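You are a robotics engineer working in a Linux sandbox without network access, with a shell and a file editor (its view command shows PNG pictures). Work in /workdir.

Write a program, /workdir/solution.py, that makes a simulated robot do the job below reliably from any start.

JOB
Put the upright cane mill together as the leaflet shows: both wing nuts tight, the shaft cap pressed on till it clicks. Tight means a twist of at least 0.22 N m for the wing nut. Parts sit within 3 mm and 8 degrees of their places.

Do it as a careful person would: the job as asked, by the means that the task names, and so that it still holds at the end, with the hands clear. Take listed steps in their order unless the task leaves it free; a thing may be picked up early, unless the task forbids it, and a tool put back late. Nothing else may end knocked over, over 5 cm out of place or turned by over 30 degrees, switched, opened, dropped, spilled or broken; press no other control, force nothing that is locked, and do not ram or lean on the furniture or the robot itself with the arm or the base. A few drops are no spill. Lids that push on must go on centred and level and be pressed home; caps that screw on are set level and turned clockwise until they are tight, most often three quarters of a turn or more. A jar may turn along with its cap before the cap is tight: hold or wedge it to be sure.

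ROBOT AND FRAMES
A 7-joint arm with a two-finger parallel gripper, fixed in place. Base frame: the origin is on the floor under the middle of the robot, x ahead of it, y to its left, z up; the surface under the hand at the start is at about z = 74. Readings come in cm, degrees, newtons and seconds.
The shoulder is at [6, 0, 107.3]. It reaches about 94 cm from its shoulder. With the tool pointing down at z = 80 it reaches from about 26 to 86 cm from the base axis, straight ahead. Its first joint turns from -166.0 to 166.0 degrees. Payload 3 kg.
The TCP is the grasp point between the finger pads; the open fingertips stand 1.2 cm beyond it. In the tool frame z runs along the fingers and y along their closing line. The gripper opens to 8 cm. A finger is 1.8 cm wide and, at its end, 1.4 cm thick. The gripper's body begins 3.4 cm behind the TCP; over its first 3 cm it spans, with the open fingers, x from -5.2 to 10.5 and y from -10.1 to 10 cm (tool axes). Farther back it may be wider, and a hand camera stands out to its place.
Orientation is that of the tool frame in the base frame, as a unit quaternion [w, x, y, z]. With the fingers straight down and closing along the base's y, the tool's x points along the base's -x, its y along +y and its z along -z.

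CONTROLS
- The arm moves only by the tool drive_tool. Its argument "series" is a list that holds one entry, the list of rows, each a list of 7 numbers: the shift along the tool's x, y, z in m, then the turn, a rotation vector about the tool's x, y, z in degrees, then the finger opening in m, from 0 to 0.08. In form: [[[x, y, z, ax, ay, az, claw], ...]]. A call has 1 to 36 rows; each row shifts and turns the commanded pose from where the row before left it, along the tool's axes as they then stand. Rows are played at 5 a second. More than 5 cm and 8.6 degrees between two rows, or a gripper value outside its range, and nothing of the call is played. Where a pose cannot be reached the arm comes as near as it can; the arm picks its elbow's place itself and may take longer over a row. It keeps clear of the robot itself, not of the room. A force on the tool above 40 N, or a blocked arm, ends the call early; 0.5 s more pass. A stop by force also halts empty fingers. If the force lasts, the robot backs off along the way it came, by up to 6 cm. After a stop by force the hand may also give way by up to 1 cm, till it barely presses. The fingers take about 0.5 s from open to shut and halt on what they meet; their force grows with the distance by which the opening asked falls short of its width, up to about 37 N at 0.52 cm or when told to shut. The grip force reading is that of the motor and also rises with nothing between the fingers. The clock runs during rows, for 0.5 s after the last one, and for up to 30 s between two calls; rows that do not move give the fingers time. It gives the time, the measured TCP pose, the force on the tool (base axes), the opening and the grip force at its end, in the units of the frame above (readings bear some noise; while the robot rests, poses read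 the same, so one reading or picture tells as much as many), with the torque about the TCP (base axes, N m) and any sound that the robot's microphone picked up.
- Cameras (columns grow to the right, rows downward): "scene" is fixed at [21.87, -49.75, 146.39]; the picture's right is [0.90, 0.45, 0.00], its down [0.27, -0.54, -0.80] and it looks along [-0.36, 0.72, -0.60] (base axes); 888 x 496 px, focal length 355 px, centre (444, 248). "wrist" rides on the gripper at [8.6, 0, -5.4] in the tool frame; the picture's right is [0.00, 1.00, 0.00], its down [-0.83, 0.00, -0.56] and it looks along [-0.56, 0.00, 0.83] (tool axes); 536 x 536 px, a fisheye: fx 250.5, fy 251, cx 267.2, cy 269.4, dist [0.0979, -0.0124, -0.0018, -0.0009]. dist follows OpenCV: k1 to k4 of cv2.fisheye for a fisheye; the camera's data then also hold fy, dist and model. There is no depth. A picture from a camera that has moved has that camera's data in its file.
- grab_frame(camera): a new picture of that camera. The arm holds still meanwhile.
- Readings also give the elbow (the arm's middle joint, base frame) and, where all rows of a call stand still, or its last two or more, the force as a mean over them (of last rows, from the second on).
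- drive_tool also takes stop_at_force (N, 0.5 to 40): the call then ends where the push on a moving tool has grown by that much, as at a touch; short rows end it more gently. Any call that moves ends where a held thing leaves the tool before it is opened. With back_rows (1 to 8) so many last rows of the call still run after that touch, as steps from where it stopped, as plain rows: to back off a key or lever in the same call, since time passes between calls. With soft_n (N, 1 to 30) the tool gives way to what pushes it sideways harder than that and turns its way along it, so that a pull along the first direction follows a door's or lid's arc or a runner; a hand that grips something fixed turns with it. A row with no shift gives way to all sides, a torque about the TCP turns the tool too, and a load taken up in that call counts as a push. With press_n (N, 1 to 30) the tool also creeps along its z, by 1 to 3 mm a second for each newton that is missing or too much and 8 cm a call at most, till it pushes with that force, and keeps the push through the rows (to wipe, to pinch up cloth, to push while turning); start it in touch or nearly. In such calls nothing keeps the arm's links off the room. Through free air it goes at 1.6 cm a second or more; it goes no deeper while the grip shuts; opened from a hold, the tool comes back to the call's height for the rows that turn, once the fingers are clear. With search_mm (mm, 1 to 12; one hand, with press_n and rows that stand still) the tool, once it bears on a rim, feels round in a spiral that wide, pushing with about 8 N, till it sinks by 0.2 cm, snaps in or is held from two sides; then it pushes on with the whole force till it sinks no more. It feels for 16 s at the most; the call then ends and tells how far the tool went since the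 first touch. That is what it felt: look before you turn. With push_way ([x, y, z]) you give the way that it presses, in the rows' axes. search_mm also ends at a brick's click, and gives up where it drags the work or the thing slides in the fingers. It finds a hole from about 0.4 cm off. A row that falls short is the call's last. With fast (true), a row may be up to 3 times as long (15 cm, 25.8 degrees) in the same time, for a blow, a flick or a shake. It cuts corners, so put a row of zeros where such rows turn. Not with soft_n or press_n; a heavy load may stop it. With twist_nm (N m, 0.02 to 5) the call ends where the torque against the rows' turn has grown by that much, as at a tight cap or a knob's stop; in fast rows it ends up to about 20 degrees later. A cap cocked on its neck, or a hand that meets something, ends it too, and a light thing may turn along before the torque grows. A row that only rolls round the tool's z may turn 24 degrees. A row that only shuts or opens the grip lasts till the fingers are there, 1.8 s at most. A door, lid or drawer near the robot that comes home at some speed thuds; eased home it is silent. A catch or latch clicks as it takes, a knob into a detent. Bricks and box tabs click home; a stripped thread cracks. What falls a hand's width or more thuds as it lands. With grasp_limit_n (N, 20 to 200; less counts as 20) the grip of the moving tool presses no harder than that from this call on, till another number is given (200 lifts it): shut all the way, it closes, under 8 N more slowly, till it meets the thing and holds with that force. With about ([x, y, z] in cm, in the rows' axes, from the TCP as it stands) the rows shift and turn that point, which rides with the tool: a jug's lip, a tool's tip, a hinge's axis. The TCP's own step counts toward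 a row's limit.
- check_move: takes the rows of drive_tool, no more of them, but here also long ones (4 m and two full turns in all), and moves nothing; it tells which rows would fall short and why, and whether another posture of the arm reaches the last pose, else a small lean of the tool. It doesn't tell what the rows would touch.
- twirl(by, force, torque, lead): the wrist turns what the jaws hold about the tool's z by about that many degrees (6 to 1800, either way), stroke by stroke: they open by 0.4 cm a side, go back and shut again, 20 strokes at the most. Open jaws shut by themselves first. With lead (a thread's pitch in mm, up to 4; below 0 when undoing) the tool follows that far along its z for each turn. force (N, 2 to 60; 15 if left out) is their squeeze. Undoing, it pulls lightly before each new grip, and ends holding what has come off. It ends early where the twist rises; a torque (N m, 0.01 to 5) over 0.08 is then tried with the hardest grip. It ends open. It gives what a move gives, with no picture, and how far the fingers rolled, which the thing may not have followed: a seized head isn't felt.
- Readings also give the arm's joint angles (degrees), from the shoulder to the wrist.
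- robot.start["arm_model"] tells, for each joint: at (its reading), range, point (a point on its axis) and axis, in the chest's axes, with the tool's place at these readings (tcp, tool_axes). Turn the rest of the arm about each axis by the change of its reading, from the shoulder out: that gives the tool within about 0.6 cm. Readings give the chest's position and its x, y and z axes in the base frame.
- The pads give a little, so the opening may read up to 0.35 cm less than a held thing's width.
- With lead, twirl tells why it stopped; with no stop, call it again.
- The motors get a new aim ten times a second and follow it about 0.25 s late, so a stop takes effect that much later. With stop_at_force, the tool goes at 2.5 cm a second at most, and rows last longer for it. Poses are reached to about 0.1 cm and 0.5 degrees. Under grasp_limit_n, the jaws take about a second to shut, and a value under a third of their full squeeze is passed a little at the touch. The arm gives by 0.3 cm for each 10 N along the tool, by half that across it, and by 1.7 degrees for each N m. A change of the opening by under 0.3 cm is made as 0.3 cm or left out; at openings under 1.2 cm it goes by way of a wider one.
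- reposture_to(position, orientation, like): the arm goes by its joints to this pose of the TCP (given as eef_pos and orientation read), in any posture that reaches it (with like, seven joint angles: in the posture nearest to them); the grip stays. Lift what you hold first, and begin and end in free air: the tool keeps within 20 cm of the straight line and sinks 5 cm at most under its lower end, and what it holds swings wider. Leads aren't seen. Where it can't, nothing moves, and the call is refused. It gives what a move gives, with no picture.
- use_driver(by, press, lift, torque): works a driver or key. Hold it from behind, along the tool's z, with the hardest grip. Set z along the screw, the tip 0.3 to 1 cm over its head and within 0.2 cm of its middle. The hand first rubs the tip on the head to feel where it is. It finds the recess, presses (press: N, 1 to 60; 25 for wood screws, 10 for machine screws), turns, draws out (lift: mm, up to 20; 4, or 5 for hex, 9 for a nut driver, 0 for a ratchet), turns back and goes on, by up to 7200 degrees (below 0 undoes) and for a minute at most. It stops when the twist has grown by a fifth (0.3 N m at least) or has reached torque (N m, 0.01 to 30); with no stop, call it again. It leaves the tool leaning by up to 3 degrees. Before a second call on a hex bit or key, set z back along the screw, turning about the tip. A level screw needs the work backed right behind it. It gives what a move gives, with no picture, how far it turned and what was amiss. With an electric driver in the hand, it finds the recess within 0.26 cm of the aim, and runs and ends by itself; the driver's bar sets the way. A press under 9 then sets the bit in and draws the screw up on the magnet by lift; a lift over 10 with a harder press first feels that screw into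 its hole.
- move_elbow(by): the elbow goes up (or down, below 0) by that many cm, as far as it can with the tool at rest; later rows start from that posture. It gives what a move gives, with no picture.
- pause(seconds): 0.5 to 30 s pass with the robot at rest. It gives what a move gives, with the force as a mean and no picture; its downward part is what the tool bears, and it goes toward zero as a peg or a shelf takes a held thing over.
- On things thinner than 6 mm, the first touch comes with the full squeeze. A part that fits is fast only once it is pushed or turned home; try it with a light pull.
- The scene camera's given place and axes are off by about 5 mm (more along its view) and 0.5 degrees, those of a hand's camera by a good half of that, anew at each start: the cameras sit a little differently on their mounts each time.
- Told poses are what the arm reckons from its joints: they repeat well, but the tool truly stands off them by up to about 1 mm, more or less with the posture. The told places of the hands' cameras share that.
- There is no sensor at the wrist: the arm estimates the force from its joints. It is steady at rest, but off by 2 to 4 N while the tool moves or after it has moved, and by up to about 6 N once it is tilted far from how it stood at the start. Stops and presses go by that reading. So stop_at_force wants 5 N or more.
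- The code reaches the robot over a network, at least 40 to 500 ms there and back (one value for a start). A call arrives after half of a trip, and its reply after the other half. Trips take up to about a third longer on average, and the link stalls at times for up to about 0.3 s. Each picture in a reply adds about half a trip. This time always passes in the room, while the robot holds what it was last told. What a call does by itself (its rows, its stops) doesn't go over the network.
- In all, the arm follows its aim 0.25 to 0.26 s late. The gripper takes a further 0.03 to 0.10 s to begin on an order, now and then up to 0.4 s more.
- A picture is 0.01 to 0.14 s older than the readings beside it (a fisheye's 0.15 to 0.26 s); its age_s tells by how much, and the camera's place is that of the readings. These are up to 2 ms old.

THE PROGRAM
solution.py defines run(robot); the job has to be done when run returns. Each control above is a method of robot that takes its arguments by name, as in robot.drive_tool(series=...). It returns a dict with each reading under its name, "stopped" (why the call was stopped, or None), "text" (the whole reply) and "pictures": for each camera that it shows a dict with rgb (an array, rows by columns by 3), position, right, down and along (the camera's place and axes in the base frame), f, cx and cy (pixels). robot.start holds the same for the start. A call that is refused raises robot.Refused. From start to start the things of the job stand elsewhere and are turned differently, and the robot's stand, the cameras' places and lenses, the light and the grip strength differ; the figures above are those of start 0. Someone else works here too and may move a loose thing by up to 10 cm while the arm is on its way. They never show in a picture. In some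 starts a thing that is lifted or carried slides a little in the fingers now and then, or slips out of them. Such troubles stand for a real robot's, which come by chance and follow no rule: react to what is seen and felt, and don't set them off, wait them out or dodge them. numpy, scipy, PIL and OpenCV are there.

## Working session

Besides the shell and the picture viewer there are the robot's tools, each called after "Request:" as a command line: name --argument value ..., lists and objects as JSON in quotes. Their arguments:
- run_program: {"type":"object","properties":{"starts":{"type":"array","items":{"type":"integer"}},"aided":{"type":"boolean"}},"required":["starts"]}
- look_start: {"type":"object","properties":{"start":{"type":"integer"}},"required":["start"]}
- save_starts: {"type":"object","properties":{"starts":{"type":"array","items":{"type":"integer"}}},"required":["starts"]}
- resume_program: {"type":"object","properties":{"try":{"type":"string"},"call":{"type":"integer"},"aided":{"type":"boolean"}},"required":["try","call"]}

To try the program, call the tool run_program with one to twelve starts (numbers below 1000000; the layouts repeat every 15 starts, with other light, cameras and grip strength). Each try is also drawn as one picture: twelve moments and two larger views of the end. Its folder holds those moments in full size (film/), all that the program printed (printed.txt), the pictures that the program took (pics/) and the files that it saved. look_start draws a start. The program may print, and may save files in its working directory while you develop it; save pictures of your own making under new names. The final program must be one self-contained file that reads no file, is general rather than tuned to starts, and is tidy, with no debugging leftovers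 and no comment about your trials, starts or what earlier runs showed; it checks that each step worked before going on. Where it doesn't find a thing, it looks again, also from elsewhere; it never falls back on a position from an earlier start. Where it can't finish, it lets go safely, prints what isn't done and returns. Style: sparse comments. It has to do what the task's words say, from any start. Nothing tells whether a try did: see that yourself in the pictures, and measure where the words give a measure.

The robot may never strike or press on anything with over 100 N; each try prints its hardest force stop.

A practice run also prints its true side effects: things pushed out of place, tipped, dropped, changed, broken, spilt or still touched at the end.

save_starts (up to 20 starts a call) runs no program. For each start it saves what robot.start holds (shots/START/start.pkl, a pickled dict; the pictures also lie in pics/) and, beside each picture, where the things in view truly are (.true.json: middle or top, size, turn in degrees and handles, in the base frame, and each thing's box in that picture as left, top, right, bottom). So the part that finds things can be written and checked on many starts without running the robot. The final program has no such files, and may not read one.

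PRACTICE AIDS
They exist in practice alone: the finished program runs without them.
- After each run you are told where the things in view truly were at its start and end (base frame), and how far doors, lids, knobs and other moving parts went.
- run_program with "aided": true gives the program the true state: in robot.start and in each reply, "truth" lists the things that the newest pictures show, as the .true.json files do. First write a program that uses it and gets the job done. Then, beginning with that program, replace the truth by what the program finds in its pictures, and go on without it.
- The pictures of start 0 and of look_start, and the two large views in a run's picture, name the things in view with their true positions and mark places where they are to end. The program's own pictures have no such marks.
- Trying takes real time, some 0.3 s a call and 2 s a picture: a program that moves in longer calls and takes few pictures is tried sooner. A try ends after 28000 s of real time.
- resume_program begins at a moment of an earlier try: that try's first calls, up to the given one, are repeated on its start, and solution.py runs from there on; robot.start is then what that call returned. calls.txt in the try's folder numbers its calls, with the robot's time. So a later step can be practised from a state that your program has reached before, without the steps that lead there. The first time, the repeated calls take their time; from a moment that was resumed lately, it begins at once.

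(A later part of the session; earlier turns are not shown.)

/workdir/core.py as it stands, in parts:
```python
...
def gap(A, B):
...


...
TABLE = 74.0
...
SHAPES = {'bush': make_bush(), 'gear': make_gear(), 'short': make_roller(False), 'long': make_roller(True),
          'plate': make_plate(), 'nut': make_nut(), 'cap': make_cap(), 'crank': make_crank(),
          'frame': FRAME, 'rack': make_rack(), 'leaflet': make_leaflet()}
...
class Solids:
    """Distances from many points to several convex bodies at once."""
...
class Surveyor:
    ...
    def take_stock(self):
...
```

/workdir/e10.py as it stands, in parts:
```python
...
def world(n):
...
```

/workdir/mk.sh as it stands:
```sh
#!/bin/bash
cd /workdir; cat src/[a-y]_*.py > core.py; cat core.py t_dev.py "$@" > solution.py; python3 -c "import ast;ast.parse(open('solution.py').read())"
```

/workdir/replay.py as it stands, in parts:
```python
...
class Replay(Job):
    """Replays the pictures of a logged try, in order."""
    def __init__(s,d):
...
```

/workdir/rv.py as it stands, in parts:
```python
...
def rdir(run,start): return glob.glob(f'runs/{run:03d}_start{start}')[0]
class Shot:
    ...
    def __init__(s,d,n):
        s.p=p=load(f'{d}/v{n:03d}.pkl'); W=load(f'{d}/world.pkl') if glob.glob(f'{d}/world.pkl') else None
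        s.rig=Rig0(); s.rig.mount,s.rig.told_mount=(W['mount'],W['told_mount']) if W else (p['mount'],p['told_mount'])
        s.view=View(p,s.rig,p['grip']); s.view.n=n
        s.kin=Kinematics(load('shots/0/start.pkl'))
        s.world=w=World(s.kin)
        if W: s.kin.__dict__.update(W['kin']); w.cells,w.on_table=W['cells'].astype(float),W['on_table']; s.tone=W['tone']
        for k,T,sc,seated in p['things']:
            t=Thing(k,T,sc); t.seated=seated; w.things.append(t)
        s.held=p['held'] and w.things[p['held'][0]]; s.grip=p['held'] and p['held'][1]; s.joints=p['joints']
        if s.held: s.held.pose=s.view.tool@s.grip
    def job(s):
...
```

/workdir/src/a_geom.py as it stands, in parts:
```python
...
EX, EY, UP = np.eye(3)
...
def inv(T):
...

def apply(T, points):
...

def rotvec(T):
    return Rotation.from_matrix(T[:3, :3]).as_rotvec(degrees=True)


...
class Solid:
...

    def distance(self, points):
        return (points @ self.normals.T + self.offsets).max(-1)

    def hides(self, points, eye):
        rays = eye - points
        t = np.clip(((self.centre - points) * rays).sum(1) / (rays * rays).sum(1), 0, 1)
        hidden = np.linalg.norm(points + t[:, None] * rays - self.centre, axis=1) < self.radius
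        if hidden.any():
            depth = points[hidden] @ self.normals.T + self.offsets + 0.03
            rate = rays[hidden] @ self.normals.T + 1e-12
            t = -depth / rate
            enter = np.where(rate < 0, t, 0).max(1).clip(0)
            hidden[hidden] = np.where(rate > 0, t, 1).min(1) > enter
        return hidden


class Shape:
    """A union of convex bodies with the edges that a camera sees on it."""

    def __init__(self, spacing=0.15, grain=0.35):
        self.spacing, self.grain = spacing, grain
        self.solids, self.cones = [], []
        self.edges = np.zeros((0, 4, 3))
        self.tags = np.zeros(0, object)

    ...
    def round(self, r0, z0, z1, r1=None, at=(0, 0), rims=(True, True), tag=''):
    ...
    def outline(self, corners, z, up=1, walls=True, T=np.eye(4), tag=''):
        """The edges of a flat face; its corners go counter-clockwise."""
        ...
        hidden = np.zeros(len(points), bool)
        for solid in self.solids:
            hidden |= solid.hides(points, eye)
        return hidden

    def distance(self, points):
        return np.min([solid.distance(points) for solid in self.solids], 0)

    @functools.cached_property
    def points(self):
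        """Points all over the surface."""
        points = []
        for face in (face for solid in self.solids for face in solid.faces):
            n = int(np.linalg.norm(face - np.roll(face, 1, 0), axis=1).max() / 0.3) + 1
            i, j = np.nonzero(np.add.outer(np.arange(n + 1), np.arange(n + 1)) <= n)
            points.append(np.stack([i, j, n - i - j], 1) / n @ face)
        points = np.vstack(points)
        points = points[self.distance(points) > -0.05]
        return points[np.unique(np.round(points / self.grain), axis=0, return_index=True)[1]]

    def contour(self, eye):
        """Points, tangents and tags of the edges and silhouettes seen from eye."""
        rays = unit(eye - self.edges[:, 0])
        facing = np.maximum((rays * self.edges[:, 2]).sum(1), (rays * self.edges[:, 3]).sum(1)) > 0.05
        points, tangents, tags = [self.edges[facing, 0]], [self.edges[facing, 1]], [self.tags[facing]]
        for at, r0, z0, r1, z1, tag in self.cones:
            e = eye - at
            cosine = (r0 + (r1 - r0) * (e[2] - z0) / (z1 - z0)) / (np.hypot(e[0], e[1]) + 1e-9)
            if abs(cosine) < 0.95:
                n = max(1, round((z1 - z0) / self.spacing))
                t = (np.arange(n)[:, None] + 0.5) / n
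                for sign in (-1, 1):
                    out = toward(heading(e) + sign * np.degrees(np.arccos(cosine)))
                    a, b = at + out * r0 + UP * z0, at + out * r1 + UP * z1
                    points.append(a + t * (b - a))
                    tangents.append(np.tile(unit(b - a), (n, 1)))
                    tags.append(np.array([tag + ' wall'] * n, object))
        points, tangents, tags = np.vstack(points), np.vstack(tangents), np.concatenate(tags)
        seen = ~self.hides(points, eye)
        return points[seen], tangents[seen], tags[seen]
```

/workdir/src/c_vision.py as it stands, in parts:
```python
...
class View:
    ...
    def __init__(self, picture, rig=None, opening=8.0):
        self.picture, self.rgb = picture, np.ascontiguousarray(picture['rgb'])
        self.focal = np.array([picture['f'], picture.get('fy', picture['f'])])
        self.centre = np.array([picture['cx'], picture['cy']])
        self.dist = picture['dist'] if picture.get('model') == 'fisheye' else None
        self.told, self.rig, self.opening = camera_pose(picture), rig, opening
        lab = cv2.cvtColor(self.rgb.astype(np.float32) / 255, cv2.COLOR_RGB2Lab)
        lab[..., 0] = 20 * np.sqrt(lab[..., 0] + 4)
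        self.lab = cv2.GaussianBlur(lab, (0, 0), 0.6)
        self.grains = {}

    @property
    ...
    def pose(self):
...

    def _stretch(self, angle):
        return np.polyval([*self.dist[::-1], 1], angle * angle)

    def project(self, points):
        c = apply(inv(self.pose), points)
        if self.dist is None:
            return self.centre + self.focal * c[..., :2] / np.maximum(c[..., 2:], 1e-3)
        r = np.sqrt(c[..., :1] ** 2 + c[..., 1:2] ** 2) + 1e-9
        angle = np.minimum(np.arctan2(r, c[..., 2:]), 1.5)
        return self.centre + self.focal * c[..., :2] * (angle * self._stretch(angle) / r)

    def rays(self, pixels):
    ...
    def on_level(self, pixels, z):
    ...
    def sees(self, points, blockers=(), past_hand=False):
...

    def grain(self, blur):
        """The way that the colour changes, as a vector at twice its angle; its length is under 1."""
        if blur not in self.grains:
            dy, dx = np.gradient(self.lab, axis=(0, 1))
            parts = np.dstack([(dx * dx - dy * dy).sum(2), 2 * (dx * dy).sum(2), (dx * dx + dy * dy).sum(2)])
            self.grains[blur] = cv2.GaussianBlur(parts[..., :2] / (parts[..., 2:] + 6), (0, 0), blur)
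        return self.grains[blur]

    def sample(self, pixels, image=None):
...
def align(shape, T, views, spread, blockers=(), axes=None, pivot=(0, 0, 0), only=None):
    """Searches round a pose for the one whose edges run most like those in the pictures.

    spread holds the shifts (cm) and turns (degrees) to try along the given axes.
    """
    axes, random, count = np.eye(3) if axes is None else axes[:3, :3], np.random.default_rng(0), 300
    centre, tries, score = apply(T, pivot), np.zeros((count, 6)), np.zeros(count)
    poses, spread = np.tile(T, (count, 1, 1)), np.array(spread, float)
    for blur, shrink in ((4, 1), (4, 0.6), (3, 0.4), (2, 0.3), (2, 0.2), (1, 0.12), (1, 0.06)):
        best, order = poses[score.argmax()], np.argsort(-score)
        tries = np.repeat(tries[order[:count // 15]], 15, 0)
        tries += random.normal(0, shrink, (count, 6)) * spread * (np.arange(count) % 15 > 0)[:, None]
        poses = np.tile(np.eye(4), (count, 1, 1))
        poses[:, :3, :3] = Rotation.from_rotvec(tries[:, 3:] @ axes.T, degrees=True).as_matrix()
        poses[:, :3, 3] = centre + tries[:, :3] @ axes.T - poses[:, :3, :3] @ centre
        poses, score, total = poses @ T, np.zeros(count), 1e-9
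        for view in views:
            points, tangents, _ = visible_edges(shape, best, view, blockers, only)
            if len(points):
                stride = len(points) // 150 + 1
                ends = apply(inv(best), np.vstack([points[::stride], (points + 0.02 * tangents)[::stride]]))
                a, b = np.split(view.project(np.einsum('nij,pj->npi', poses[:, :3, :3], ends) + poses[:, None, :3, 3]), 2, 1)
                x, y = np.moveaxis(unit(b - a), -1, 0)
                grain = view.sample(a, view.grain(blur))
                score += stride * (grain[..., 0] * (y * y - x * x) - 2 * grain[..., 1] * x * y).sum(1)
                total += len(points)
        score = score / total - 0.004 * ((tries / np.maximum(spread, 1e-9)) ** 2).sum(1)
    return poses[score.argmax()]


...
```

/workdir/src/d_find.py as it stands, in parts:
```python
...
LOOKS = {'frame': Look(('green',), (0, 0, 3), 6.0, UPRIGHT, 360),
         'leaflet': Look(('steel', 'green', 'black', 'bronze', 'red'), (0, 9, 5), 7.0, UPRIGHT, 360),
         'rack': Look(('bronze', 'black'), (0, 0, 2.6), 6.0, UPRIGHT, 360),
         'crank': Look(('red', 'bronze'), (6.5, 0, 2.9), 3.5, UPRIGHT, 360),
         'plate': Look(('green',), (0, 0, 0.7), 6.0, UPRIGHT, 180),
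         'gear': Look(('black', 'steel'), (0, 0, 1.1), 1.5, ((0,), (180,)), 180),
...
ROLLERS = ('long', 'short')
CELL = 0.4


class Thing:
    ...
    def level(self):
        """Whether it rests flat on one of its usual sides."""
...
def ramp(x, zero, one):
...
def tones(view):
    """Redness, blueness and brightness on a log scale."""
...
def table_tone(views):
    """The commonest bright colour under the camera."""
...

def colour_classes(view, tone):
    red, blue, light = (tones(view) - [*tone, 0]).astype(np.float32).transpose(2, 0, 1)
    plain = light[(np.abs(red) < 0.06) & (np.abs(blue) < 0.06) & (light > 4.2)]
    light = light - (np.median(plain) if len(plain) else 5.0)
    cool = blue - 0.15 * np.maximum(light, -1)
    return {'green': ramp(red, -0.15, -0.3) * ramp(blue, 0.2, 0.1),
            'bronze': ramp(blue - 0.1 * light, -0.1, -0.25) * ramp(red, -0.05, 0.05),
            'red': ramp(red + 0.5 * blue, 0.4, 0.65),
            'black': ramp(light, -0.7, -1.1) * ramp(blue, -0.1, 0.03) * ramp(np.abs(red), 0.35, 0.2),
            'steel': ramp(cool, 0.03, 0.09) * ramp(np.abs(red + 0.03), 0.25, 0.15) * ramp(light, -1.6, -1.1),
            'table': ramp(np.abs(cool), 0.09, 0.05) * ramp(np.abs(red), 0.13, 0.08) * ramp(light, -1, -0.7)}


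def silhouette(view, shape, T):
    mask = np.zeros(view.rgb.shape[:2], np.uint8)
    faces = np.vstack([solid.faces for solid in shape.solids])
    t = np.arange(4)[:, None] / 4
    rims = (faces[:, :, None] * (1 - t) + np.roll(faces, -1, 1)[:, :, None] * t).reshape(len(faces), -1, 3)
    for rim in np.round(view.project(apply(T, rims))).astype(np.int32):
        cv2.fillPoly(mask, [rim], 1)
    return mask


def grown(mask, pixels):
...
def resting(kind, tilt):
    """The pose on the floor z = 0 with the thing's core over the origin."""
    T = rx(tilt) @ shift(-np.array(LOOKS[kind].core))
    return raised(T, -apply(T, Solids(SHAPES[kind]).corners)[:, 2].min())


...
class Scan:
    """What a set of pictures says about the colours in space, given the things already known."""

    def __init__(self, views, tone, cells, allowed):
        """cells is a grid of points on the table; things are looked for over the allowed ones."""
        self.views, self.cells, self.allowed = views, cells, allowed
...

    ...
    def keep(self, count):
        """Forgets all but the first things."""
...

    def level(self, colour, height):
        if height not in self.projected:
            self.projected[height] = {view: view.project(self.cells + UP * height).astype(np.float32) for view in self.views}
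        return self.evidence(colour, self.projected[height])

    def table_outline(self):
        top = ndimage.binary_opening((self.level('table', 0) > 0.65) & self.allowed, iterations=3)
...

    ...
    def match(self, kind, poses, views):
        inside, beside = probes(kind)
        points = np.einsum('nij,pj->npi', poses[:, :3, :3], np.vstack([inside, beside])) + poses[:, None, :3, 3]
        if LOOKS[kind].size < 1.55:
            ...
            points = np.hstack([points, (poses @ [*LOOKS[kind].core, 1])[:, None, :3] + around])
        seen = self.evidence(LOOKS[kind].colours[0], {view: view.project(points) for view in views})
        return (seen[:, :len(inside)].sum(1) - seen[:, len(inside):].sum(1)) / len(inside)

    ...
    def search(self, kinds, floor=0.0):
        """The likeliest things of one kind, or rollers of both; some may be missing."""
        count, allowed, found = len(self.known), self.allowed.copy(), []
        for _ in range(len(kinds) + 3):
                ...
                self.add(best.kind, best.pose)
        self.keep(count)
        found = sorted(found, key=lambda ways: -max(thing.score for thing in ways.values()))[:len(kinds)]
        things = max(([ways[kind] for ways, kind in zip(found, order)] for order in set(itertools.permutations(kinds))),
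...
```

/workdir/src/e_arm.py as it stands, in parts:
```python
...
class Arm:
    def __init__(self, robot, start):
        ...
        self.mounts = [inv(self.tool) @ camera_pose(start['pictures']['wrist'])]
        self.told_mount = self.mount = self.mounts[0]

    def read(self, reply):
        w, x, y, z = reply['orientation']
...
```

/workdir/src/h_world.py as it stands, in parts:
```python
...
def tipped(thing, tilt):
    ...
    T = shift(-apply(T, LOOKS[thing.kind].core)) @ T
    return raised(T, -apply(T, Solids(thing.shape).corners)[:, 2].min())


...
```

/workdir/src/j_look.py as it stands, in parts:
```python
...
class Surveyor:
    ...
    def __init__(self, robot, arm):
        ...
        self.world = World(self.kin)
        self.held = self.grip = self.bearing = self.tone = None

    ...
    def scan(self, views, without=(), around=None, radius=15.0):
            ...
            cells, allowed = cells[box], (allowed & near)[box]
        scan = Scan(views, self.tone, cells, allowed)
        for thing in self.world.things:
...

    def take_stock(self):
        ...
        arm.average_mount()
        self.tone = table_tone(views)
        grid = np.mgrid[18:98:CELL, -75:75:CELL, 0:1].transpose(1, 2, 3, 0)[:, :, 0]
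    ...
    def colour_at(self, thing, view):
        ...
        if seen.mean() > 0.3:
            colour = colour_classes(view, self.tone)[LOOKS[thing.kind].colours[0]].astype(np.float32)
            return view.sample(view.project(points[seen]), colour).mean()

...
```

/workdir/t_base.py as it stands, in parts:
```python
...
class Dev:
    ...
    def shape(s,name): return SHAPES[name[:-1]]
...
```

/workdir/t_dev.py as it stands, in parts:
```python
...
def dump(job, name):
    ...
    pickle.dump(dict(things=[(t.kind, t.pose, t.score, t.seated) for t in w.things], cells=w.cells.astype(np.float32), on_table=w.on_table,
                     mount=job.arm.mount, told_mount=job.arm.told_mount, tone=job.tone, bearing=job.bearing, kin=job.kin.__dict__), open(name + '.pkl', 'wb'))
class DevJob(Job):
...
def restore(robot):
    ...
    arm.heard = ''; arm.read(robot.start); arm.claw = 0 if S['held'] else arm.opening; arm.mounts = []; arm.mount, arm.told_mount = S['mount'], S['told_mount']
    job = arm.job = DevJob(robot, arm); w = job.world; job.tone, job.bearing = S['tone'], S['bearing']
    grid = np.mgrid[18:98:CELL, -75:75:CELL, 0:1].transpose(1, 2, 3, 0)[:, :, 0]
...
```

View /workdir/start0/pics/000_scene.png

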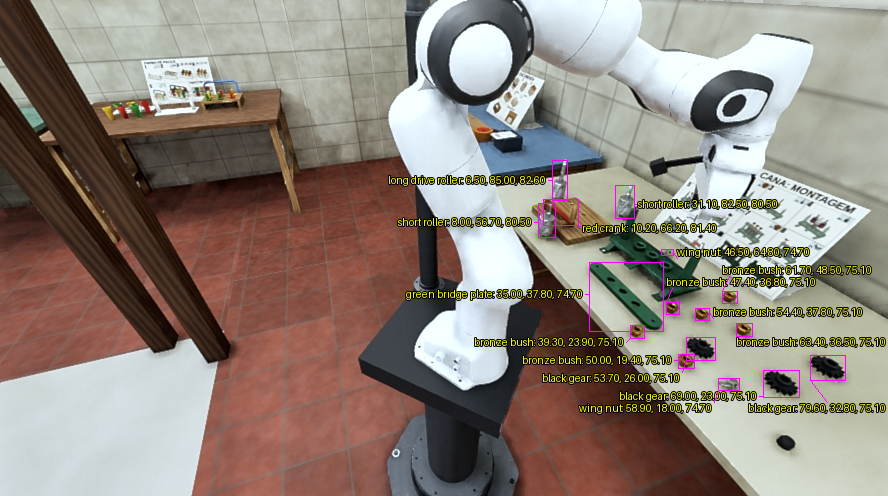

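```bash
cd /workdir; ls runs | tail -30; cat sv.py dev.py vis.py; cat e10.py both.sh; sed -n 1,40p e18.py
```

```text
024_start10
024_start11
024_start12
024_start13
024_start14
024_start3
024_start8
024_start9
025_start13
025_start3
026_start10
026_start14
026_start2
026_start7
026_start8
027_start15
027_start20
027_start24
027_start26
028_start24
029_start30
029_start31
029_start32
029_start33
029_start34
029_start35
029_start37
029_start38
029_start43
029_start44
from dev import *
TAGS=['s-44','s-22','s0','s22','s44','c0','c1','c2']
def sdir(n): return (glob.glob(f'runs/024_start{n}')+glob.glob(f'runs/023_start{n}'))[0]
def sviews(n,rig=None,tags=TAGS):
    rig=rig or Rig0(); return rig,[loadview(f'{sdir(n)}/{t}.pkl',rig) for t in tags]
def truth(n):
    seen={}
    for c in ('scene','wrist'):
        for t in json.load(open(f'shots/{n}/pics/000_{c}.true.json'))['things']: seen[(t['name'],tuple(t['centre']))]=t
    return list(seen.values())
from core import *
import pickle, glob, json
from vis import save, gam
np.set_printoptions(precision=3,suppress=True,linewidth=200)
def load(f): return pickle.load(open(f,'rb'))
class Rig0:
    def __init__(s):
        s.told_mount=shift(8.62,0,-5.415)@ry(-34.2)@rz(90); s.mount=s.told_mount.copy()
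def loadview(f,rig):
    p=load(f); return View(p,rig,p.get('grip',8.0))
def overlay(view,items,size=400,centre=None,half=None,g=.6,blockers=()):
    pts=[view.project(visible_edges(s,T,view,blockers)[0]) for s,T in items]; pts=np.vstack(pts) if pts else np.zeros((0,2))
    if centre is None:
        if not len(pts): return np.zeros((size,size,3),np.uint8)
        lo,hi=pts.min(0),pts.max(0); c=(lo+hi)/2; half=half or (hi-lo).max()/2+8
    else: c=np.array(centre) if len(centre)==2 else view.project(np.array(centre))
    k=size/2/half
    M=np.array([[k,0,size/2-k*c[0]],[0,k,size/2-k*c[1]]])
    im=cv2.warpAffine(gam(view.rgb,g),M,(size,size),flags=cv2.INTER_CUBIC)
    for p in pts@M[:,:2].T+M[:,2]: cv2.circle(im,(int(p[0]*16),int(p[1]*16)),12,(255,0,255),-1,cv2.LINE_AA,4)
    return im
def tagfit(shape,obs,reach=3,centre=False,blockers=()):
    """obs: list of (view,T)"""
    acc={}
    for v,T in obs:
        P,Tn,tags=visible_edges(shape,T,v,blockers)
        if not len(P): continue
        m,g,w=match_edges(v,P,Tn,reach)
        Pl=apply(inv(T),P); tl=Tn@T[:3,:3]; gl=g@T[:3,:3]; eye=apply(inv(T),v.eye)
        for t in set(tags):
            k=tags==t
            if t.endswith('wall') or t.endswith('side'):
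                o=unit(np.cross(Pl[k]-eye,tl[k]))
                at=[c[0] for c in shape.cones if c[5]+' wall'==t]; at=at[0] if at else np.zeros(3)
                o*=np.sign(((Pl[k]-at)*o*[1,1,0]).sum(1))[:,None]
            else: o=unit(np.cross(tl[k],UP))
            acc.setdefault(t,[]).append((np.c_[(gl[k]*o).sum(1),gl[k][:,2],gl[k][:,:2]*centre],m[k],w[k]))
    for t in sorted(acc):
        A,m,w=(np.concatenate(c) for c in zip(*acc[t])); x=np.zeros(4)
        if t.endswith('wall') or t.endswith('side'): A[:,1]=0
        for _ in range(15):
            ww=w/(1+((m-A@x)/.5)**2); x=np.linalg.solve((A.T*ww)@A+np.eye(4)*5,(A.T*ww)@m)
        print(f'{t:16s} n={len(m):4d} dr={x[0]:+.3f} dz={x[1]:+.3f}'+(f' dx={x[2]:+.3f} dy={x[3]:+.3f}' if centre else '')+f' share {np.mean(w*np.exp(-(m-A@x)**2)):.2f} w {w.mean():.2f}')
def mounterr(rig):
    return np.r_[rig.mount[:3,3]-rig.told_mount[:3,3],rotvec(rig.mount@inv(rig.told_mount))]
def rig0():
    rig=Rig0(); rig.mount=shift(0.04,-0.19,-0.06)@spin(np.array([0.04,-0.2,-0.13]),rig.told_mount[:3,3])@rig.told_mount; return rig
def crops(run,tags,c=(267,350),half=100,size=400,cols=3,g=.8,out='v/a.png'):
    d=glob.glob(f'runs/{run:03d}_*')[0]; ims=[]
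    for t in tags:
        im=load(f'{d}/{t}.pkl')['rgb']; k=size/2/half
        im=cv2.warpAffine(gam(im,g),np.array([[k,0,size/2-k*c[0]],[0,k,size/2-k*c[1]]]),(size,size),flags=cv2.INTER_CUBIC)
        cv2.putText(im,t,(4,16),0,.55,(255,255,0),1); ims.append(im)
    save(out,ims,cols)
import numpy as np, cv2, pickle
def load(f): return pickle.load(open(f,'rb'))
def proj(pic,P):
    P=np.asarray(P,float); M=np.array([pic['right'],pic['down'],pic['along']])
    c=(P-pic['position'])@M.T
    if pic.get('model')!='fisheye':
        return np.stack([pic['cx']+pic['f']*c[...,0]/c[...,2],pic['cy']+pic['f']*c[...,1]/c[...,2]],-1)
    r=np.hypot(c[...,0],c[...,1])+1e-12; th=np.arctan2(r,c[...,2]); k=pic['dist']; t2=th*th
    d=th*(1+t2*(k[0]+t2*(k[1]+t2*(k[2]+t2*k[3]))))
    return np.stack([pic['cx']+pic['f']*d*c[...,0]/r,pic['cy']+pic['fy']*d*c[...,1]/r],-1)
def ray(pic,uv):
    uv=np.asarray(uv,float); M=np.array([pic['right'],pic['down'],pic['along']])
    x=(uv[...,0]-pic['cx'])/pic['f']; y=(uv[...,1]-pic['cy'])/pic.get('fy',pic['f'])
    if pic.get('model')!='fisheye':
        c=np.stack([x,y,np.ones_like(x)],-1); c/=np.linalg.norm(c,axis=-1,keepdims=True); return c@M
    d=np.hypot(x,y)+1e-12; th=d.copy(); k=pic['dist']
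    for _ in range(12):
        t2=th*th; th=d/(1+t2*(k[0]+t2*(k[1]+t2*(k[2]+t2*k[3]))))
    return np.stack([np.sin(th)*x/d,np.sin(th)*y/d,np.cos(th)],-1)@M
def plane(pic,c,u,v,w,h,s):
    a=(np.arange(int(w*s))+.5)/s-w/2; b=(np.arange(int(h*s))+.5)/s-h/2
    P=np.array(c)+a[None,:,None]*np.array(u)+b[:,None,None]*np.array(v)
    m=proj(pic,P).astype(np.float32)
    return cv2.remap(np.ascontiguousarray(pic['rgb']),m[...,0],m[...,1],cv2.INTER_CUBIC)
def facing(pic,c,w,h,s):
    d=np.array(c)-pic['position']; d/=np.linalg.norm(d)
    u=np.cross(d,[0,0,1.]); u/=np.linalg.norm(u); v=np.cross(d,u)
    return plane(pic,c,u,v,w,h,s)
def upright(pic,c,w,h,s):
    d=np.array(c)-pic['position']; u=np.cross(d,[0,0,1.]); u/=np.linalg.norm(u)
    return plane(pic,c,u,[0,0,-1.],w,h,s)
def top(pic,c,w,h,s,yaw=0):
    a=np.radians(yaw); return plane(pic,c,[np.cos(a),np.sin(a),0],[np.sin(a),-np.cos(a),0],w,h,s)
def grid(im,s,step=1,x0=None,y0=None):
    im=im.copy(); H,W=im.shape[:2]; o=im.copy()
    x0=W/2 if x0 is None else x0; y0=H/2 if y0 is None else y0
    for k in range(-100,100):
        x=int(round(x0+k*step*s-.5)); y=int(round(y0+k*step*s-.5)); col=(255,0,0) if k==0 else (0,200,255)
        if 0<=x<W: o[:,x]=col
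        if 0<=y<H: o[y,:]=col
    return cv2.addWeighted(im,.65,o,.35,0)
def gam(im,g=.6): return (255*(im/255.)**g).astype(np.uint8)
def save(f,ims,cols=None):
    if not isinstance(ims,list): ims=[ims]
    cols=cols or len(ims); H=max(i.shape[0] for i in ims); W=max(i.shape[1] for i in ims)
    rows=-(-len(ims)//cols); M=np.zeros((rows*H,cols*W,3),np.uint8)
    for k,i in enumerate(ims):
        if i.ndim==2: i=np.dstack([i]*3)
        M[k//cols*H:k//cols*H+i.shape[0],k%cols*W:k%cols*W+i.shape[1]]=i
    cv2.imwrite(f,M[...,::-1])
from sv import *
import sys,time
def world(n):
    w=World(Kinematics(load(f'shots/{n}/start.pkl'))); found,mount,out=load(f'v/found{n}.pkl')
    w.things=[Thing(k,T) for k,T in found]
    az=heading(w.frame[:3,3]-[6,0,0]); xs,ys=np.arange(-75,75,CELL),np.arange(18,98,CELL)
    w.cells=apply(shift(6,0,74)@rz(az-90),np.stack(np.broadcast_arrays(xs[None],ys[:,None],0.),-1))
    w.on_table=Solid(np.vstack([out-UP*9,out+UP*9])).distance(w.cells)<0
    nuts=[t for t in truth(n) if 'nut' in t['name']]
    for t,u in zip(w.loose('nut'),nuts): t.pose=shift(*u['centre'][:2],74)@rz(u['yaw'])@resting('nut',117)
    for t in w.loose('cap'): t.pose=shift(*t.core[:2],74)
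    if n in (3,13,14):
        from e12 import rworld,rviews
        d=glob.glob(f'runs/02[56]_start{n}')[0]; _,w2,rig,W=rworld(d); vs=rviews(d,rig); t=w2.loose('long')[0]
        for doubt in (.8,.4): refit(t,best_views(vs,t.core,w2.shapes(t),7),w2.shapes(t),doubt)
        w.loose('long')[0].pose=t.pose
    return w
class Sim(Job):
    def __init__(s,w): s.world,s.kin,s.log=w,w.kin,[]
    def attempt(s,thing,action,planner):
        name=getattr(action,'func',action).__name__; m=planner(); A=thing.pose@m.grasp.tool; B=m.goal@m.grasp.tool
        if name!='mount' or m.cost>3.5 or tilt_of(thing.pose)>5 and thing.kind!='nut':
            s.log.append('%s %s %.1f(%.0f>%.0f%s)'%(name[0].upper(),thing.kind,m.cost,180-tilt_of(A),180-tilt_of(B),' pinch' if m.grasp.slack>.5 else ''))
        thing.seated=name=='mount' and not(thing.kind in ROLLERS and tilt_of(thing.pose)>40); thing.pose=m.goal
    def tighten(s,n): pass
if __name__=='__main__':
  for n in map(int,sys.argv[1:]):
    s=Sim(world(n)); t0=time.time()
    try: s.assemble()
    except Trouble as e: s.log.append('FAIL '+str(e))
    print(n,'t%.0f'%(time.time()-t0),' | '.join(s.log),flush=True)
#!/bin/bash
export OMP_NUM_THREADS=1 OPENBLAS_NUM_THREADS=1
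(python3 $1 0 1 2 3 4 5 6 > /tmp/a.txt 2>&1 & python3 $1 7 8 9 10 11 12 13 14 > /tmp/b.txt 2>&1; wait); cat /tmp/a.txt /tmp/b.txt
from e10 import *
ims=[]
def draw(w,size=520,span=64):
    im=np.full((size,size,3),255,np.uint8); F=inv(w.frame); k=size/span
    px=lambda p:(np.c_[p[:,0]*k+size/2,size/2-p[:,1]*k]).astype(np.int32)
    for t in sorted(w.things,key=lambda t:t.kind!='frame'):
        col={'frame':(90,170,90),'bush':(220,160,0),'gear':(40,40,40),'plate':(0,110,0),'crank':(220,0,0),'rack':(200,170,130),'leaflet':(200,200,255)}.get(t.kind,(130,130,150))
        for s in t.shape.solids:
            P=apply(F@t.pose,s.corners); cv2.fillConvexPoly(im,cv2.convexHull(px(P)),col if P[:,2].max()<14 or t.kind!='frame' else (0,60,0))
    sh=unit(apply(F,w.kin.shoulder)*[1,1,0])*20; cv2.arrowedLine(im,tuple(px(sh[None])[0]),tuple(px(sh[None]*1.4)[0]),(255,0,0),2)
    return im
if __name__=='__main__':
  for n in (7,14,8):
    w=world(n); ims.append(draw(w))
    for t in w.loose():
        if FRAME.distance(apply(inv(w.frame),t.core))<8:
            c=w.can_take(t,t.pose); print(n,t.kind,apply(inv(w.frame),t.core).round(1),round(c,1),[(o.kind,round(w.can_take(t,t.pose,(o,)),1)) for o in w.around(t.core,t,radius=12) if c>5])
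  save('v/a.png',ims,3)
```

```bash
cd /workdir; cp -r src /tmp/src_029; python3 - <<'EOF'
import re
def sub(f,a,b,n=1):
    s=open(f).read(); assert s.count(a)>=1,(f,a); open(f,'w').write(s.replace(a,b) if n==0 else s.replace(a,b,n))
f='src/a_geom.py'
s=open(f).read()
i=s.index("    def hides(self, points, eye):\n        rays = eye - points"); j=s.index("class Shape:")
s=s[:i].rstrip('\n')+'\n\n\n'+s[j:]
i=s.index("    def hides(self, points, eye):\n        hidden = np.zeros"); j=s.index("    def distance(self, points):\n        return np.min")
s=s[:i]+'''    @functools.cached_property
    def packed(self):
        """The planes, centres and radii of all the bodies."""
        most = max(len(solid.offsets) for solid in self.solids)
        return (np.array([np.resize(np.c_[s.normals, s.offsets], (most, 4)) for s in self.solids], np.float32),
                np.array([s.centre for s in self.solids]), np.array([s.radius for s in self.solids]))

    @functools.cached_property
    def corners(self):
        return np.vstack([solid.corners for solid in self.solids])

    def hides(self, points, eye):
        hidden = np.zeros(len(points), bool)
        if self.solids:
            planes, centres, radii = self.packed
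            rays, away = points - eye, centres - eye
            length, along = (rays * rays).sum(1, keepdims=True), rays @ away.T
            t = np.clip(along / length, 0, 1)
            i, k = np.nonzero((away * away).sum(1) + t * (t * length - 2 * along) < radii ** 2)
            if len(i):
                depth = (planes[k] @ np.c_[points[i], np.ones(len(i))].astype(np.float32)[..., None])[..., 0]
                rate = (planes @ np.float32([*eye, 1]))[k] - depth + 1e-9
                t = -(depth + 0.03) / rate
                hidden[i[np.where(rate > 0, t, 1).min(1) > np.where(rate < 0, t, 0).max(1)]] = True
        return hidden

'''+s[j:]
s=s.replace('''def rotvec(T):''','''def apply_all(poses, points):
    return points @ poses[:, :3, :3].transpose(0, 2, 1) + poses[:, None, :3, 3]


def rotvec(T):''')
open(f,'w').write(s)
f='src/c_vision.py'
sub(f,"view.project(np.einsum('nij,pj->npi', poses[:, :3, :3], ends) + poses[:, None, :3, 3])","view.project(apply_all(poses, ends))")
sub(f,"        self.grains = {}\n","")
sub(f,'''    def grain(self, blur):
        """The way that the colour changes, as a vector at twice its angle; its length is under 1."""
        if blur not in self.grains:
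            dy, dx = np.gradient(self.lab, axis=(0, 1))
            parts = np.dstack([(dx * dx - dy * dy).sum(2), 2 * (dx * dy).sum(2), (dx * dx + dy * dy).sum(2)])
            self.grains[blur] = cv2.GaussianBlur(parts[..., :2] / (parts[..., 2:] + 6), (0, 0), blur)
        return self.grains[blur]
''','''    @functools.cached_property
    def grain(self):
        """The way that the colour changes, as a vector at twice its angle; its length is under 127."""
        dy, dx = np.gradient(self.lab, axis=(0, 1))
        parts = np.dstack([(dx * dx - dy * dy).sum(2), 2 * (dx * dy).sum(2), (dx * dx + dy * dy).sum(2)])
        return np.round(127 * parts[..., :2] / (parts[..., 2:] + 6)).astype(np.int8)
''')
sub(f,"grain = view.sample(a, view.grain(blur))","grain = view.sample(a, cv2.GaussianBlur(view.grain / np.float32(127), (0, 0), blur))")
sub(f,'''    def _stretch(self, angle):
        return np.polyval([*self.dist[::-1], 1], angle * angle)
''','''    def _stretch(self, angle):
        k, square = self.dist, angle * angle
        return 1 + square * (k[0] + square * (k[1] + square * (k[2] + square * k[3])))
''')
f='src/d_find.py'
sub(f,"Solids(SHAPES[kind]).corners","SHAPES[kind].corners")
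sub(f,"np.einsum('nij,pj->npi', poses[:, :3, :3], np.vstack([inside, beside])) + poses[:, None, :3, 3]","apply_all(poses, np.vstack([inside, beside]))")
s=open(f).read()
i=s.index("def colour_classes"); j=s.index("def silhouette")
s=s[:i]+'''def colours(view):
    """How well each pixel agrees with each colour, from 0 to 255."""
    if view.colours is None:
        red, blue, light = (tones(view) - [*view.rig.tone, 0]).astype(np.float32).transpose(2, 0, 1)
        plain = light[(np.abs(red) < 0.06) & (np.abs(blue) < 0.06) & (light > 4.2)]
        light = light - (np.median(plain) if len(plain) else 5.0)
        cool = blue - 0.15 * np.maximum(light, -1)
        found = {'green': ramp(red, -0.15, -0.3) * ramp(blue, 0.2, 0.1),
                 'bronze': ramp(blue - 0.1 * light, -0.1, -0.25) * ramp(red, -0.05, 0.05),
                 'red': ramp(red + 0.5 * blue, 0.4, 0.65),
                 'black': ramp(light, -0.7, -1.1) * ramp(blue, -0.1, 0.03) * ramp(np.abs(red), 0.35, 0.2),
                 'steel': ramp(cool, 0.03, 0.09) * ramp(np.abs(red + 0.03), 0.25, 0.15) * ramp(light, -1.6, -1.1),
                 'table': ramp(np.abs(cool), 0.09, 0.05) * ramp(np.abs(red), 0.13, 0.08) * ramp(light, -1, -0.7)}
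        view.colours = {name: np.round(255 * shown).astype(np.uint8) for name, shown in found.items()}
    return view.colours


'''+s[j:]
i=s.index("    def __init__(self, views, tone, cells, allowed):"); j=s.index("    def level(self, colour, height):")
s=s[:i]+'''    def __init__(self, views, cells, allowed):
        """cells is a grid of points on the table; things are looked for over the allowed ones."""
        self.views, self.cells, self.allowed, self.trust = views, cells, allowed, {}
        for view in views:
            pixels = np.mgrid[1.5:view.rgb.shape[0]:4, 1.5:view.rgb.shape[1]:4][::-1].transpose(1, 2, 0)
            seen = view.sees((view.eye + 60 * view.rays(pixels)).reshape(-1, 3)).reshape(pixels.shape[:2])
            nearness = np.clip(38 / np.linalg.norm(view.on_level(pixels, TABLE) - view.eye, axis=-1), 0.6, 1.7) ** 2
            self.trust[view] = (grown(seen, -2) * nearness).astype(np.float32)
        self.known, self.marks = [], {view: np.zeros(view.rgb.shape[:2], np.uint8) for view in views}
        self.colour, self.layers = None, {}

    def add(self, kind, T):
        """Marks the pixels that a thing explains: those of its own colours, and its blurred outline."""
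        bits = sum(BITS[colour] for colour in LOOKS[kind].colours)
        self.known, self.marks, self.layers = self.known + [(SHAPES[kind], T)], dict(self.marks), {}
        for view in self.views:
            mask = silhouette(view, SHAPES[kind], T)
            outer, inner = grown(mask, 3), grown(mask, -2)
            self.marks[view] = self.marks[view] | outer * np.uint8(bits + BITS['any']) | (outer & ~inner) * np.uint8(BITS['steel'])

    def layer(self, view, colour):
        """The colour and its weight in one picture."""
        if colour != self.colour:
            self.colour, self.layers = colour, {}
        if view not in self.layers:
            shown, marks = colours(view)[colour] / np.float32(255), self.marks[view]
            weight = cv2.resize(self.trust[view], marks.shape[::-1]) * (marks & BITS[colour] == 0)
            weight *= np.where(marks > 0, np.maximum(shown, 0.1), 1)
            self.layers[view] = (1e4 * np.dstack([shown * weight, weight])).astype(np.uint16)
        return self.layers[view]

    def evidence(self, colour, points, views):
        """From 1 where all pictures show the colour to 0 where none does."""
        total = sum(view.sample(view.project(points), self.layer(view, colour)) / np.float32(1e4) for view in views)
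        return (total[..., 0] + 0.09) / (total[..., 1] + 0.3)

'''+s[j:]
i=s.index("    def level(self, colour, height):"); j=s.index("    def table_outline")
s=s[:i]+'''    def level(self, colour, height):
        return self.evidence(colour, (self.cells + UP * height).astype(np.float32), self.views)

'''+s[j:]
s=s.replace("self.evidence(LOOKS[kind].colours[0], {view: view.project(points) for view in views})","self.evidence(LOOKS[kind].colours[0], points, views)")
s=s.replace("count, allowed, found = len(self.known), self.allowed.copy(), []","before, allowed, found = (self.known, self.marks), self.allowed.copy(), []")
s=s.replace("        self.keep(count)\n","        (self.known, self.marks), self.layers = before, {}\n")
s=s.replace("CELL = 0.4\n","BITS = {'green': 1, 'bronze': 2, 'red': 4, 'black': 8, 'steel': 16, 'table': 32, 'any': 64}\nCELL = 0.4\n")
open(f,'w').write(s)
f='src/c_vision.py'
sub(f,"        self.lab = cv2.GaussianBlur(lab, (0, 0), 0.6)\n","        self.lab, self.colours = cv2.GaussianBlur(lab, (0, 0), 0.6), None\n")
sub(f,'''        c = apply(inv(self.pose), points)
        if self.dist is None:
            return self.centre + self.focal * c[..., :2] / np.maximum(c[..., 2:], 1e-3)
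        r = np.sqrt(c[..., :1] ** 2 + c[..., 1:2] ** 2) + 1e-9
        angle = np.minimum(np.arctan2(r, c[..., 2:]), 1.5)
        return self.centre + self.focal * c[..., :2] * (angle * self._stretch(angle) / r)
''','''        pose, points = self.pose, np.asarray(points)
        x, y, z = np.tensordot(pose[:3, :3].T.astype(points.dtype), points - pose[:3, 3].astype(points.dtype), (1, -1))
        if self.dist is None:
            scale = 1 / np.maximum(z, 1e-3)
        else:
            r = np.sqrt(x * x + y * y) + 1e-9
            angle = np.minimum(np.arctan2(r, z), 1.5)
            scale = angle * self._stretch(angle) / r
        return np.stack([self.cx + self.fx * scale * x, self.cy + self.fy * scale * y], -1)
''')
sub(f,'''        self.focal = np.array([picture['f'], picture.get('fy', picture['f'])])
        self.centre = np.array([picture['cx'], picture['cy']])
        self.dist = picture['dist'] if picture.get('model') == 'fisheye' else None
''','''        self.focal = self.fx, self.fy = float(picture['f']), float(picture.get('fy', picture['f']))
        self.centre = self.cx, self.cy = float(picture['cx']), float(picture['cy'])
        self.dist = [float(k) for k in picture['dist']] if picture.get('model') == 'fisheye' else None
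''')
f='src/j_look.py'
sub(f,"Scan(views, self.tone, cells, allowed)","Scan(views, cells, allowed)")
sub(f,"self.tone = table_tone(views)","arm.tone = table_tone(views)")
sub(f,"self.held = self.grip = self.bearing = self.tone = None","self.held = self.grip = self.bearing = None")
sub(f,'''            colour = colour_classes(view, self.tone)[LOOKS[thing.kind].colours[0]].astype(np.float32)
            return view.sample(view.project(points[seen]), colour).mean()''','''            return view.sample(view.project(points[seen]), colours(view)[LOOKS[thing.kind].colours[0]]).mean() / 255''')
sub('src/e_arm.py',"        self.told_mount = self.mount = self.mounts[0]\n","        self.told_mount = self.mount = self.mounts[0]\n        self.tone = None\n")
sub('src/h_world.py',"Solids(thing.shape).corners","thing.shape.corners")
sub('t_dev.py',"tone=job.tone","tone=job.arm.tone"); sub('t_dev.py',"job.tone, job.bearing =","arm.tone, job.bearing =")
sub('rv.py',"s.tone=W['tone']","s.tone=s.rig.tone=W['tone']")
EOF
./mk.sh; export OMP_NUM_THREADS=1 OPENBLAS_NUM_THREADS=1; python3 replay.py 29 38 | head -50; python3 -c "import numpy,cv2;print(numpy.__version__,cv2.__version__)"
```

```text
base MB 86 cpu 0.35050646
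views 27 MB 350 cpu 29.014853492
         10046866 function calls (10046184 primitive calls) in 28.757 seconds

   Ordered by: cumulative time
   List reduced from 404 to 22 due to restriction <22>

   ncalls  tottime  percall  cumtime  percall filename:lineno(function)
        1    0.001    0.001   28.757   28.757 /workdir/core.py:1673(take_stock)
       16    0.025    0.002   16.018    1.001 /workdir/core.py:936(search)
       53    0.005    0.000   13.230    0.250 /workdir/core.py:917(explain)
        9    0.001    0.000   10.020    1.113 /workdir/core.py:1714(make_sure)
     6482    0.163    0.000   10.000    0.002 /workdir/core.py:530(visible_edges)
     8768    0.583    0.000    8.605    0.001 /workdir/core.py:509(sees)
      298    0.203    0.001    8.416    0.028 /workdir/core.py:576(fit)
   101538    3.080    0.000    5.743    0.000 /workdir/core.py:198(hides)
    35807    2.625    0.000    4.756    0.000 /workdir/core.py:473(project)
     1004    0.024    0.000    4.717    0.005 /workdir/core.py:870(evidence)
     2197    0.050    0.000    4.697    0.002 {built-in method builtins.sum}
     7626    0.090    0.000    4.645    0.001 /workdir/core.py:872(<genexpr>)
      156    0.096    0.001    4.144    0.027 /workdir/core.py:902(guess)
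       17    0.001    0.000    4.112    0.242 /workdir/core.py:821(refit)
      936    0.022    0.000    4.045    0.004 /workdir/core.py:893(match)
        4    0.299    0.075    3.767    0.942 /workdir/core.py:645(calibrate)
        9    0.000    0.000    3.621    0.402 /workdir/core.py:1661(scan)
        2    0.000    0.000    3.362    1.681 /workdir/core.py:1706(recalibrate)
       17    0.193    0.011    3.248    0.191 /workdir/core.py:606(align)
     6482    0.746    0.000    3.042    0.000 /workdir/core.py:228(contour)
     4354    0.983    0.000    3.020    0.001 /workdir/core.py:539(match_edges)
   336236    2.931    0.000    2.931    0.000 {method 'reduce' of 'numpy.ufunc' objects}


2.3.5 4.12.0
```

```bash
cd /workdir; export OMP_NUM_THREADS=1 OPENBLAS_NUM_THREADS=1; cat > /tmp/cmp.py <<'EOF'
from replay import *
import sys
j=Replay(rdir(*map(int,sys.argv[1:3]))); j.take_stock()
for t in j.world.things:
    o=min((x for x in j.W['things'] if x[0]==t.kind),key=lambda x:gap(x[1],t.pose)); print(t.kind,round(gap(o[1],t.pose),3),round(t.score,2),round(o[2],2),end=' | ')
EOF
cp /tmp/cmp.py cmp.py; python3 cmp.py 29 38; echo; grep -n -i -B3 -A12 "slip\|lost" runs/029_start31/log.txt | cut -c1-220 | head -120
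```

```text
frame 0.006 1.18 1.18 | rack 0.007 1.52 1.53 | crank 0.001 1.59 1.59 | plate 0.001 1.39 1.39 | gear 0.001 1.57 1.57 | gear 0.001 1.56 1.56 | gear 0.001 1.56 1.56 | bush 0.002 1.73 1.73 | bush 0.001 1.71 1.71 | bush 0.001 1.7 1.71 | bush 0.002 1.7 1.7 | bush 0.002 1.62 1.62 | bush 0.001 1.48 1.48 | cap 0.002 1.38 1.38 | short 0.001 1.64 1.69 | short 0.002 1.56 1.6 | long 0.001 1.47 1.43 | nut 0.003 1.43 1.43 | nut 0.002 1.4 1.39 | 
82- 327   grip 4.82 for 4.86 off [-0.   -0.02 -0.  ]
83- 331    ! stopped in row 5: the held thing left the tool; the commanded pose is now the measured one [] [-9.64 70.48 92.86] [0.7 0.5 0.9] 0.0
84- 331 TROUBLE stopped on the way: stopped in row 5: the held thing left the tool; the commanded pose is now the measured one | stopped in row 5: the held thing left the tool; the commanded pose is now the measured one
85: 331   lost view 32
86- 331 looking for the long near [-9.6 70.5 92.9]
87- 334     travel [ 90.  36.  17.  78. -11.  67.  18.] for [103.  35.   0.  79.   0.  66.  13.] off 0.07 0.2 
88- 338     travel [ 60.  37.  38.  84.  -7.  64. -86.] for [ 89.  32.   0.  84.  16.  65. -98.] off 0.10 0.4 
89- 344     travel [  89.   63.   42.   38.  -37.   87. -186.] for [ 103.   57.    4.   41.   -3.   82. -195.] off 0.16 0.3 
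90- 344   16.0 (array([-10.2,  71.7,  76.4]), 90, np.float64(1.33))
91- 352     travel [  75.   53.   40.   77.  -36.   63. -150.] for [ 103.   45.    0.   79.    0.   57. -167.] off 0.04 0.5 
92- 359     travel [ 92.  46.  15.  78. -12.  58. -11.] for [103.  45.   0.  79.   0.  57. -17.] off 0.06 0.4 
93- 359   16.0 (array([-10.2,  71.7,  76.4]), 90, np.float64(1.33))
94- 359 mount long from [-10.2  71.7  76.4]
95- 378     travel [ 93.  53.  12.  80. -14.  49.  -3.] for [103.  52.   0.  80.   0.  48. -10.] off 0.10 0.4 
96- 378   seen long moved [0.02 0.1  0.11] turn [-3.93 10.57 -0.29] share 0.36 colour 0.89
97- 378   plan cost 3.1 tilt 0>90 [102.  54.   0.  82.   0.  44. -10.]
--
253-1015   grip 4.26 for 4.30 off [ 0.03  0.09 -0.02]
254-1026    ! stopped in row 36: the held thing left the tool; the commanded pose is now the measured one ['heard: thud'] [ 62.73  41.16 114.43] [-0.5 -1.3  0.2] 0.0
255-1026 TROUBLE stopped on the way: stopped in row 36: the held thing left the tool; the commanded pose is now the measured one | stopped in row 36: the held thing left the tool; the commanded pose is now the measured o
256:1026   lost view 93
257-1026 looking for the nut near [ 62.7  41.2 114.4]
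258-1031     travel [28. 31. 10. 86. -6. 64.  9.] for [36. 31.  0. 86.  0. 64.  6.] off 0.05 0.2 
259-1036     travel [  0.  34.  28.  84.  -1.  66. -96.] for [  22.   32.    0.   84.   16.   67. -105.] off 0.05 0.3 
260-1040     travel [  17.   53.   34.   55.  -27.   79. -164.] for [  35.   48.    0.   56.    0.   76. -175.] off 0.10 0.2 
261-1040   16.0 None
262-1040   32.0 (array([37.2, 59.3, 74.7]), 117, np.float32(0.9))
263-1049     travel [  34.   50.   35.   79.  -30.   60. -136.] for [  59.   44.    0.   80.    0.   56. -151.] off 0.08 0.3 
264-1058     travel [58. 28.  6. 98. -3. 54. 65.] for [62. 28.  0. 97.  0. 54. 62.] off 0.13 0.6 
265-1058   32.0 (array([55.3, 17.3, 74.7]), 117, np.float32(0.8))
266-1068     travel [ 32.  13. -12. 132.   4.  36.  76.] for [ 19.  12.  -0. 133.   0.  35.  79.] off 0.19 0.4 
267-1073     travel [ 16.   5.  -2. 143.   0.  32. -46.] for [ 14.   5.  -0. 143.   0.  32. -46.] off 0.13 0.3 
268-1078     travel [ 14.  -9.  -5. 127.  -1.  62.   1.] for [  9.  -8.  -0. 127.   0.  61.  -0.] off 0.04 0.0 
```

```bash
cd /workdir; for s in 31 32 33 38 43; do echo "== $s"; grep -n "^ *[0-9]* \(fetch\|drag\|mount nut\|TROUBLE\)" runs/029_start$s/log.txt | cut -c1-130 | head -14; done; ls runs/029_start38 | grep -v "^v[0-9]"; cat e21.py | head -40
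```

```text
== 31
68: 252 fetch long from [35.9 75.  76.4]
84: 331 TROUBLE stopped on the way: stopped in row 5: the held thing left the tool; the commanded pose is now the measured one | s
218: 800 mount nut from [52.9 25.6 74.7]
246: 993 mount nut from [60.2 25.  74.7]
255:1026 TROUBLE stopped on the way: stopped in row 36: the held thing left the tool; the commanded pose is now the measured one |
== 32
70: 274 fetch gear from [ 69.1 -40.5  75.1]
76: 299 TROUBLE the fingers missed the gear | None
77: 301 fetch gear from [ 69.1 -40.5  75.1]
83: 314 TROUBLE the fingers missed the gear | None
84: 316 fetch gear from [ 69.1 -40.5  75.1]
90: 331 TROUBLE the fingers missed the gear | None
91: 334 fetch nut from [ 53.6 -59.1  74.7]
107: 393 fetch short from [ 86.2 -26.9  79. ]
169: 663 drag gear from [ 69.1 -40.5  75.1]
172: 683 TROUBLE there is no way to get at the gear | None
197: 772 drag gear from [ 69.1 -40.6  75.1]
199: 786 TROUBLE stopped on the way: stopped in row 22: the force on the tool passed its limit at 40 N (the readings are from afte
200: 788 drag gear from [ 69.1 -40.6  75.1]
202: 800 TROUBLE stopped on the way: stopped in row 8: the force on the tool passed its limit at 40 N (the readings are from after
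== 33
133: 457 TROUBLE the fingers missed the gear | None
140: 474 TROUBLE the fingers missed the gear | None
147: 490 TROUBLE the fingers missed the gear | None
154: 511 TROUBLE the fingers missed the gear | None
161: 530 TROUBLE the fingers missed the gear | None
168: 548 TROUBLE the fingers missed the gear | None
175: 568 TROUBLE the fingers missed the gear | None
182: 590 TROUBLE the fingers missed the gear | None
189: 608 TROUBLE the fingers missed the gear | None
190: 611 drag gear from [75.1 12.2 75.1]
== 38
80: 325 drag nut from [68.7  9.9 74.7]
148: 623 TROUBLE the nut does not hold still in the pictures | None
149: 628 drag nut from [68.7 10.  74.7]
223: 950 TROUBLE the nut does not hold still in the pictures | None
224: 957 drag nut from [68.7 10.  74.7]
298:1294 TROUBLE the nut does not hold still in the pictures | None
335:1427 drag nut from [68.7 10.  74.7]
341:1462 TROUBLE the hand met something on its way down | None
342:1464 drag nut from [68.6 10.  74.7]
346:1488 TROUBLE the hand met something on its way down | stopped in row 2: the force on the tool changed by as much as was asked;
347:1490 drag nut from [68.6 10.  74.7]
353:1516 TROUBLE the hand met something on its way down | None
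387:1632 drag nut from [68.7 10.  74.7]
389:1652 TROUBLE stopped on the way: stopped in row 27: the held thing left the tool; the commanded pose is now the measured one |
== 43
66: 221 fetch nut from [62.  -3.5 74.7]
214: 762 mount nut from [ 40.8 -24.3  74.7]
249: 992 mount nut from [ 65.2 -28.8  74.7]
calls.txt
film
film.png
log.txt
pics
printed.txt
solution.py
world.pkl
from rv import *
d=rdir(29,38); ims=[]
for n in range(14,34):
    s=Shot(d,n); dist=np.linalg.norm(s.view.eye-[68.7,10,74.7])
    if dist<24 and len(ims)<3: ims.append(overlay(s.view,[(t.shape,t.pose) for t in s.world.things if t.kind in('nut',)],400,centre=np.array([68.7,10,74.7]),half=110,g=.8))
save('v/a.png',ims,3)
```

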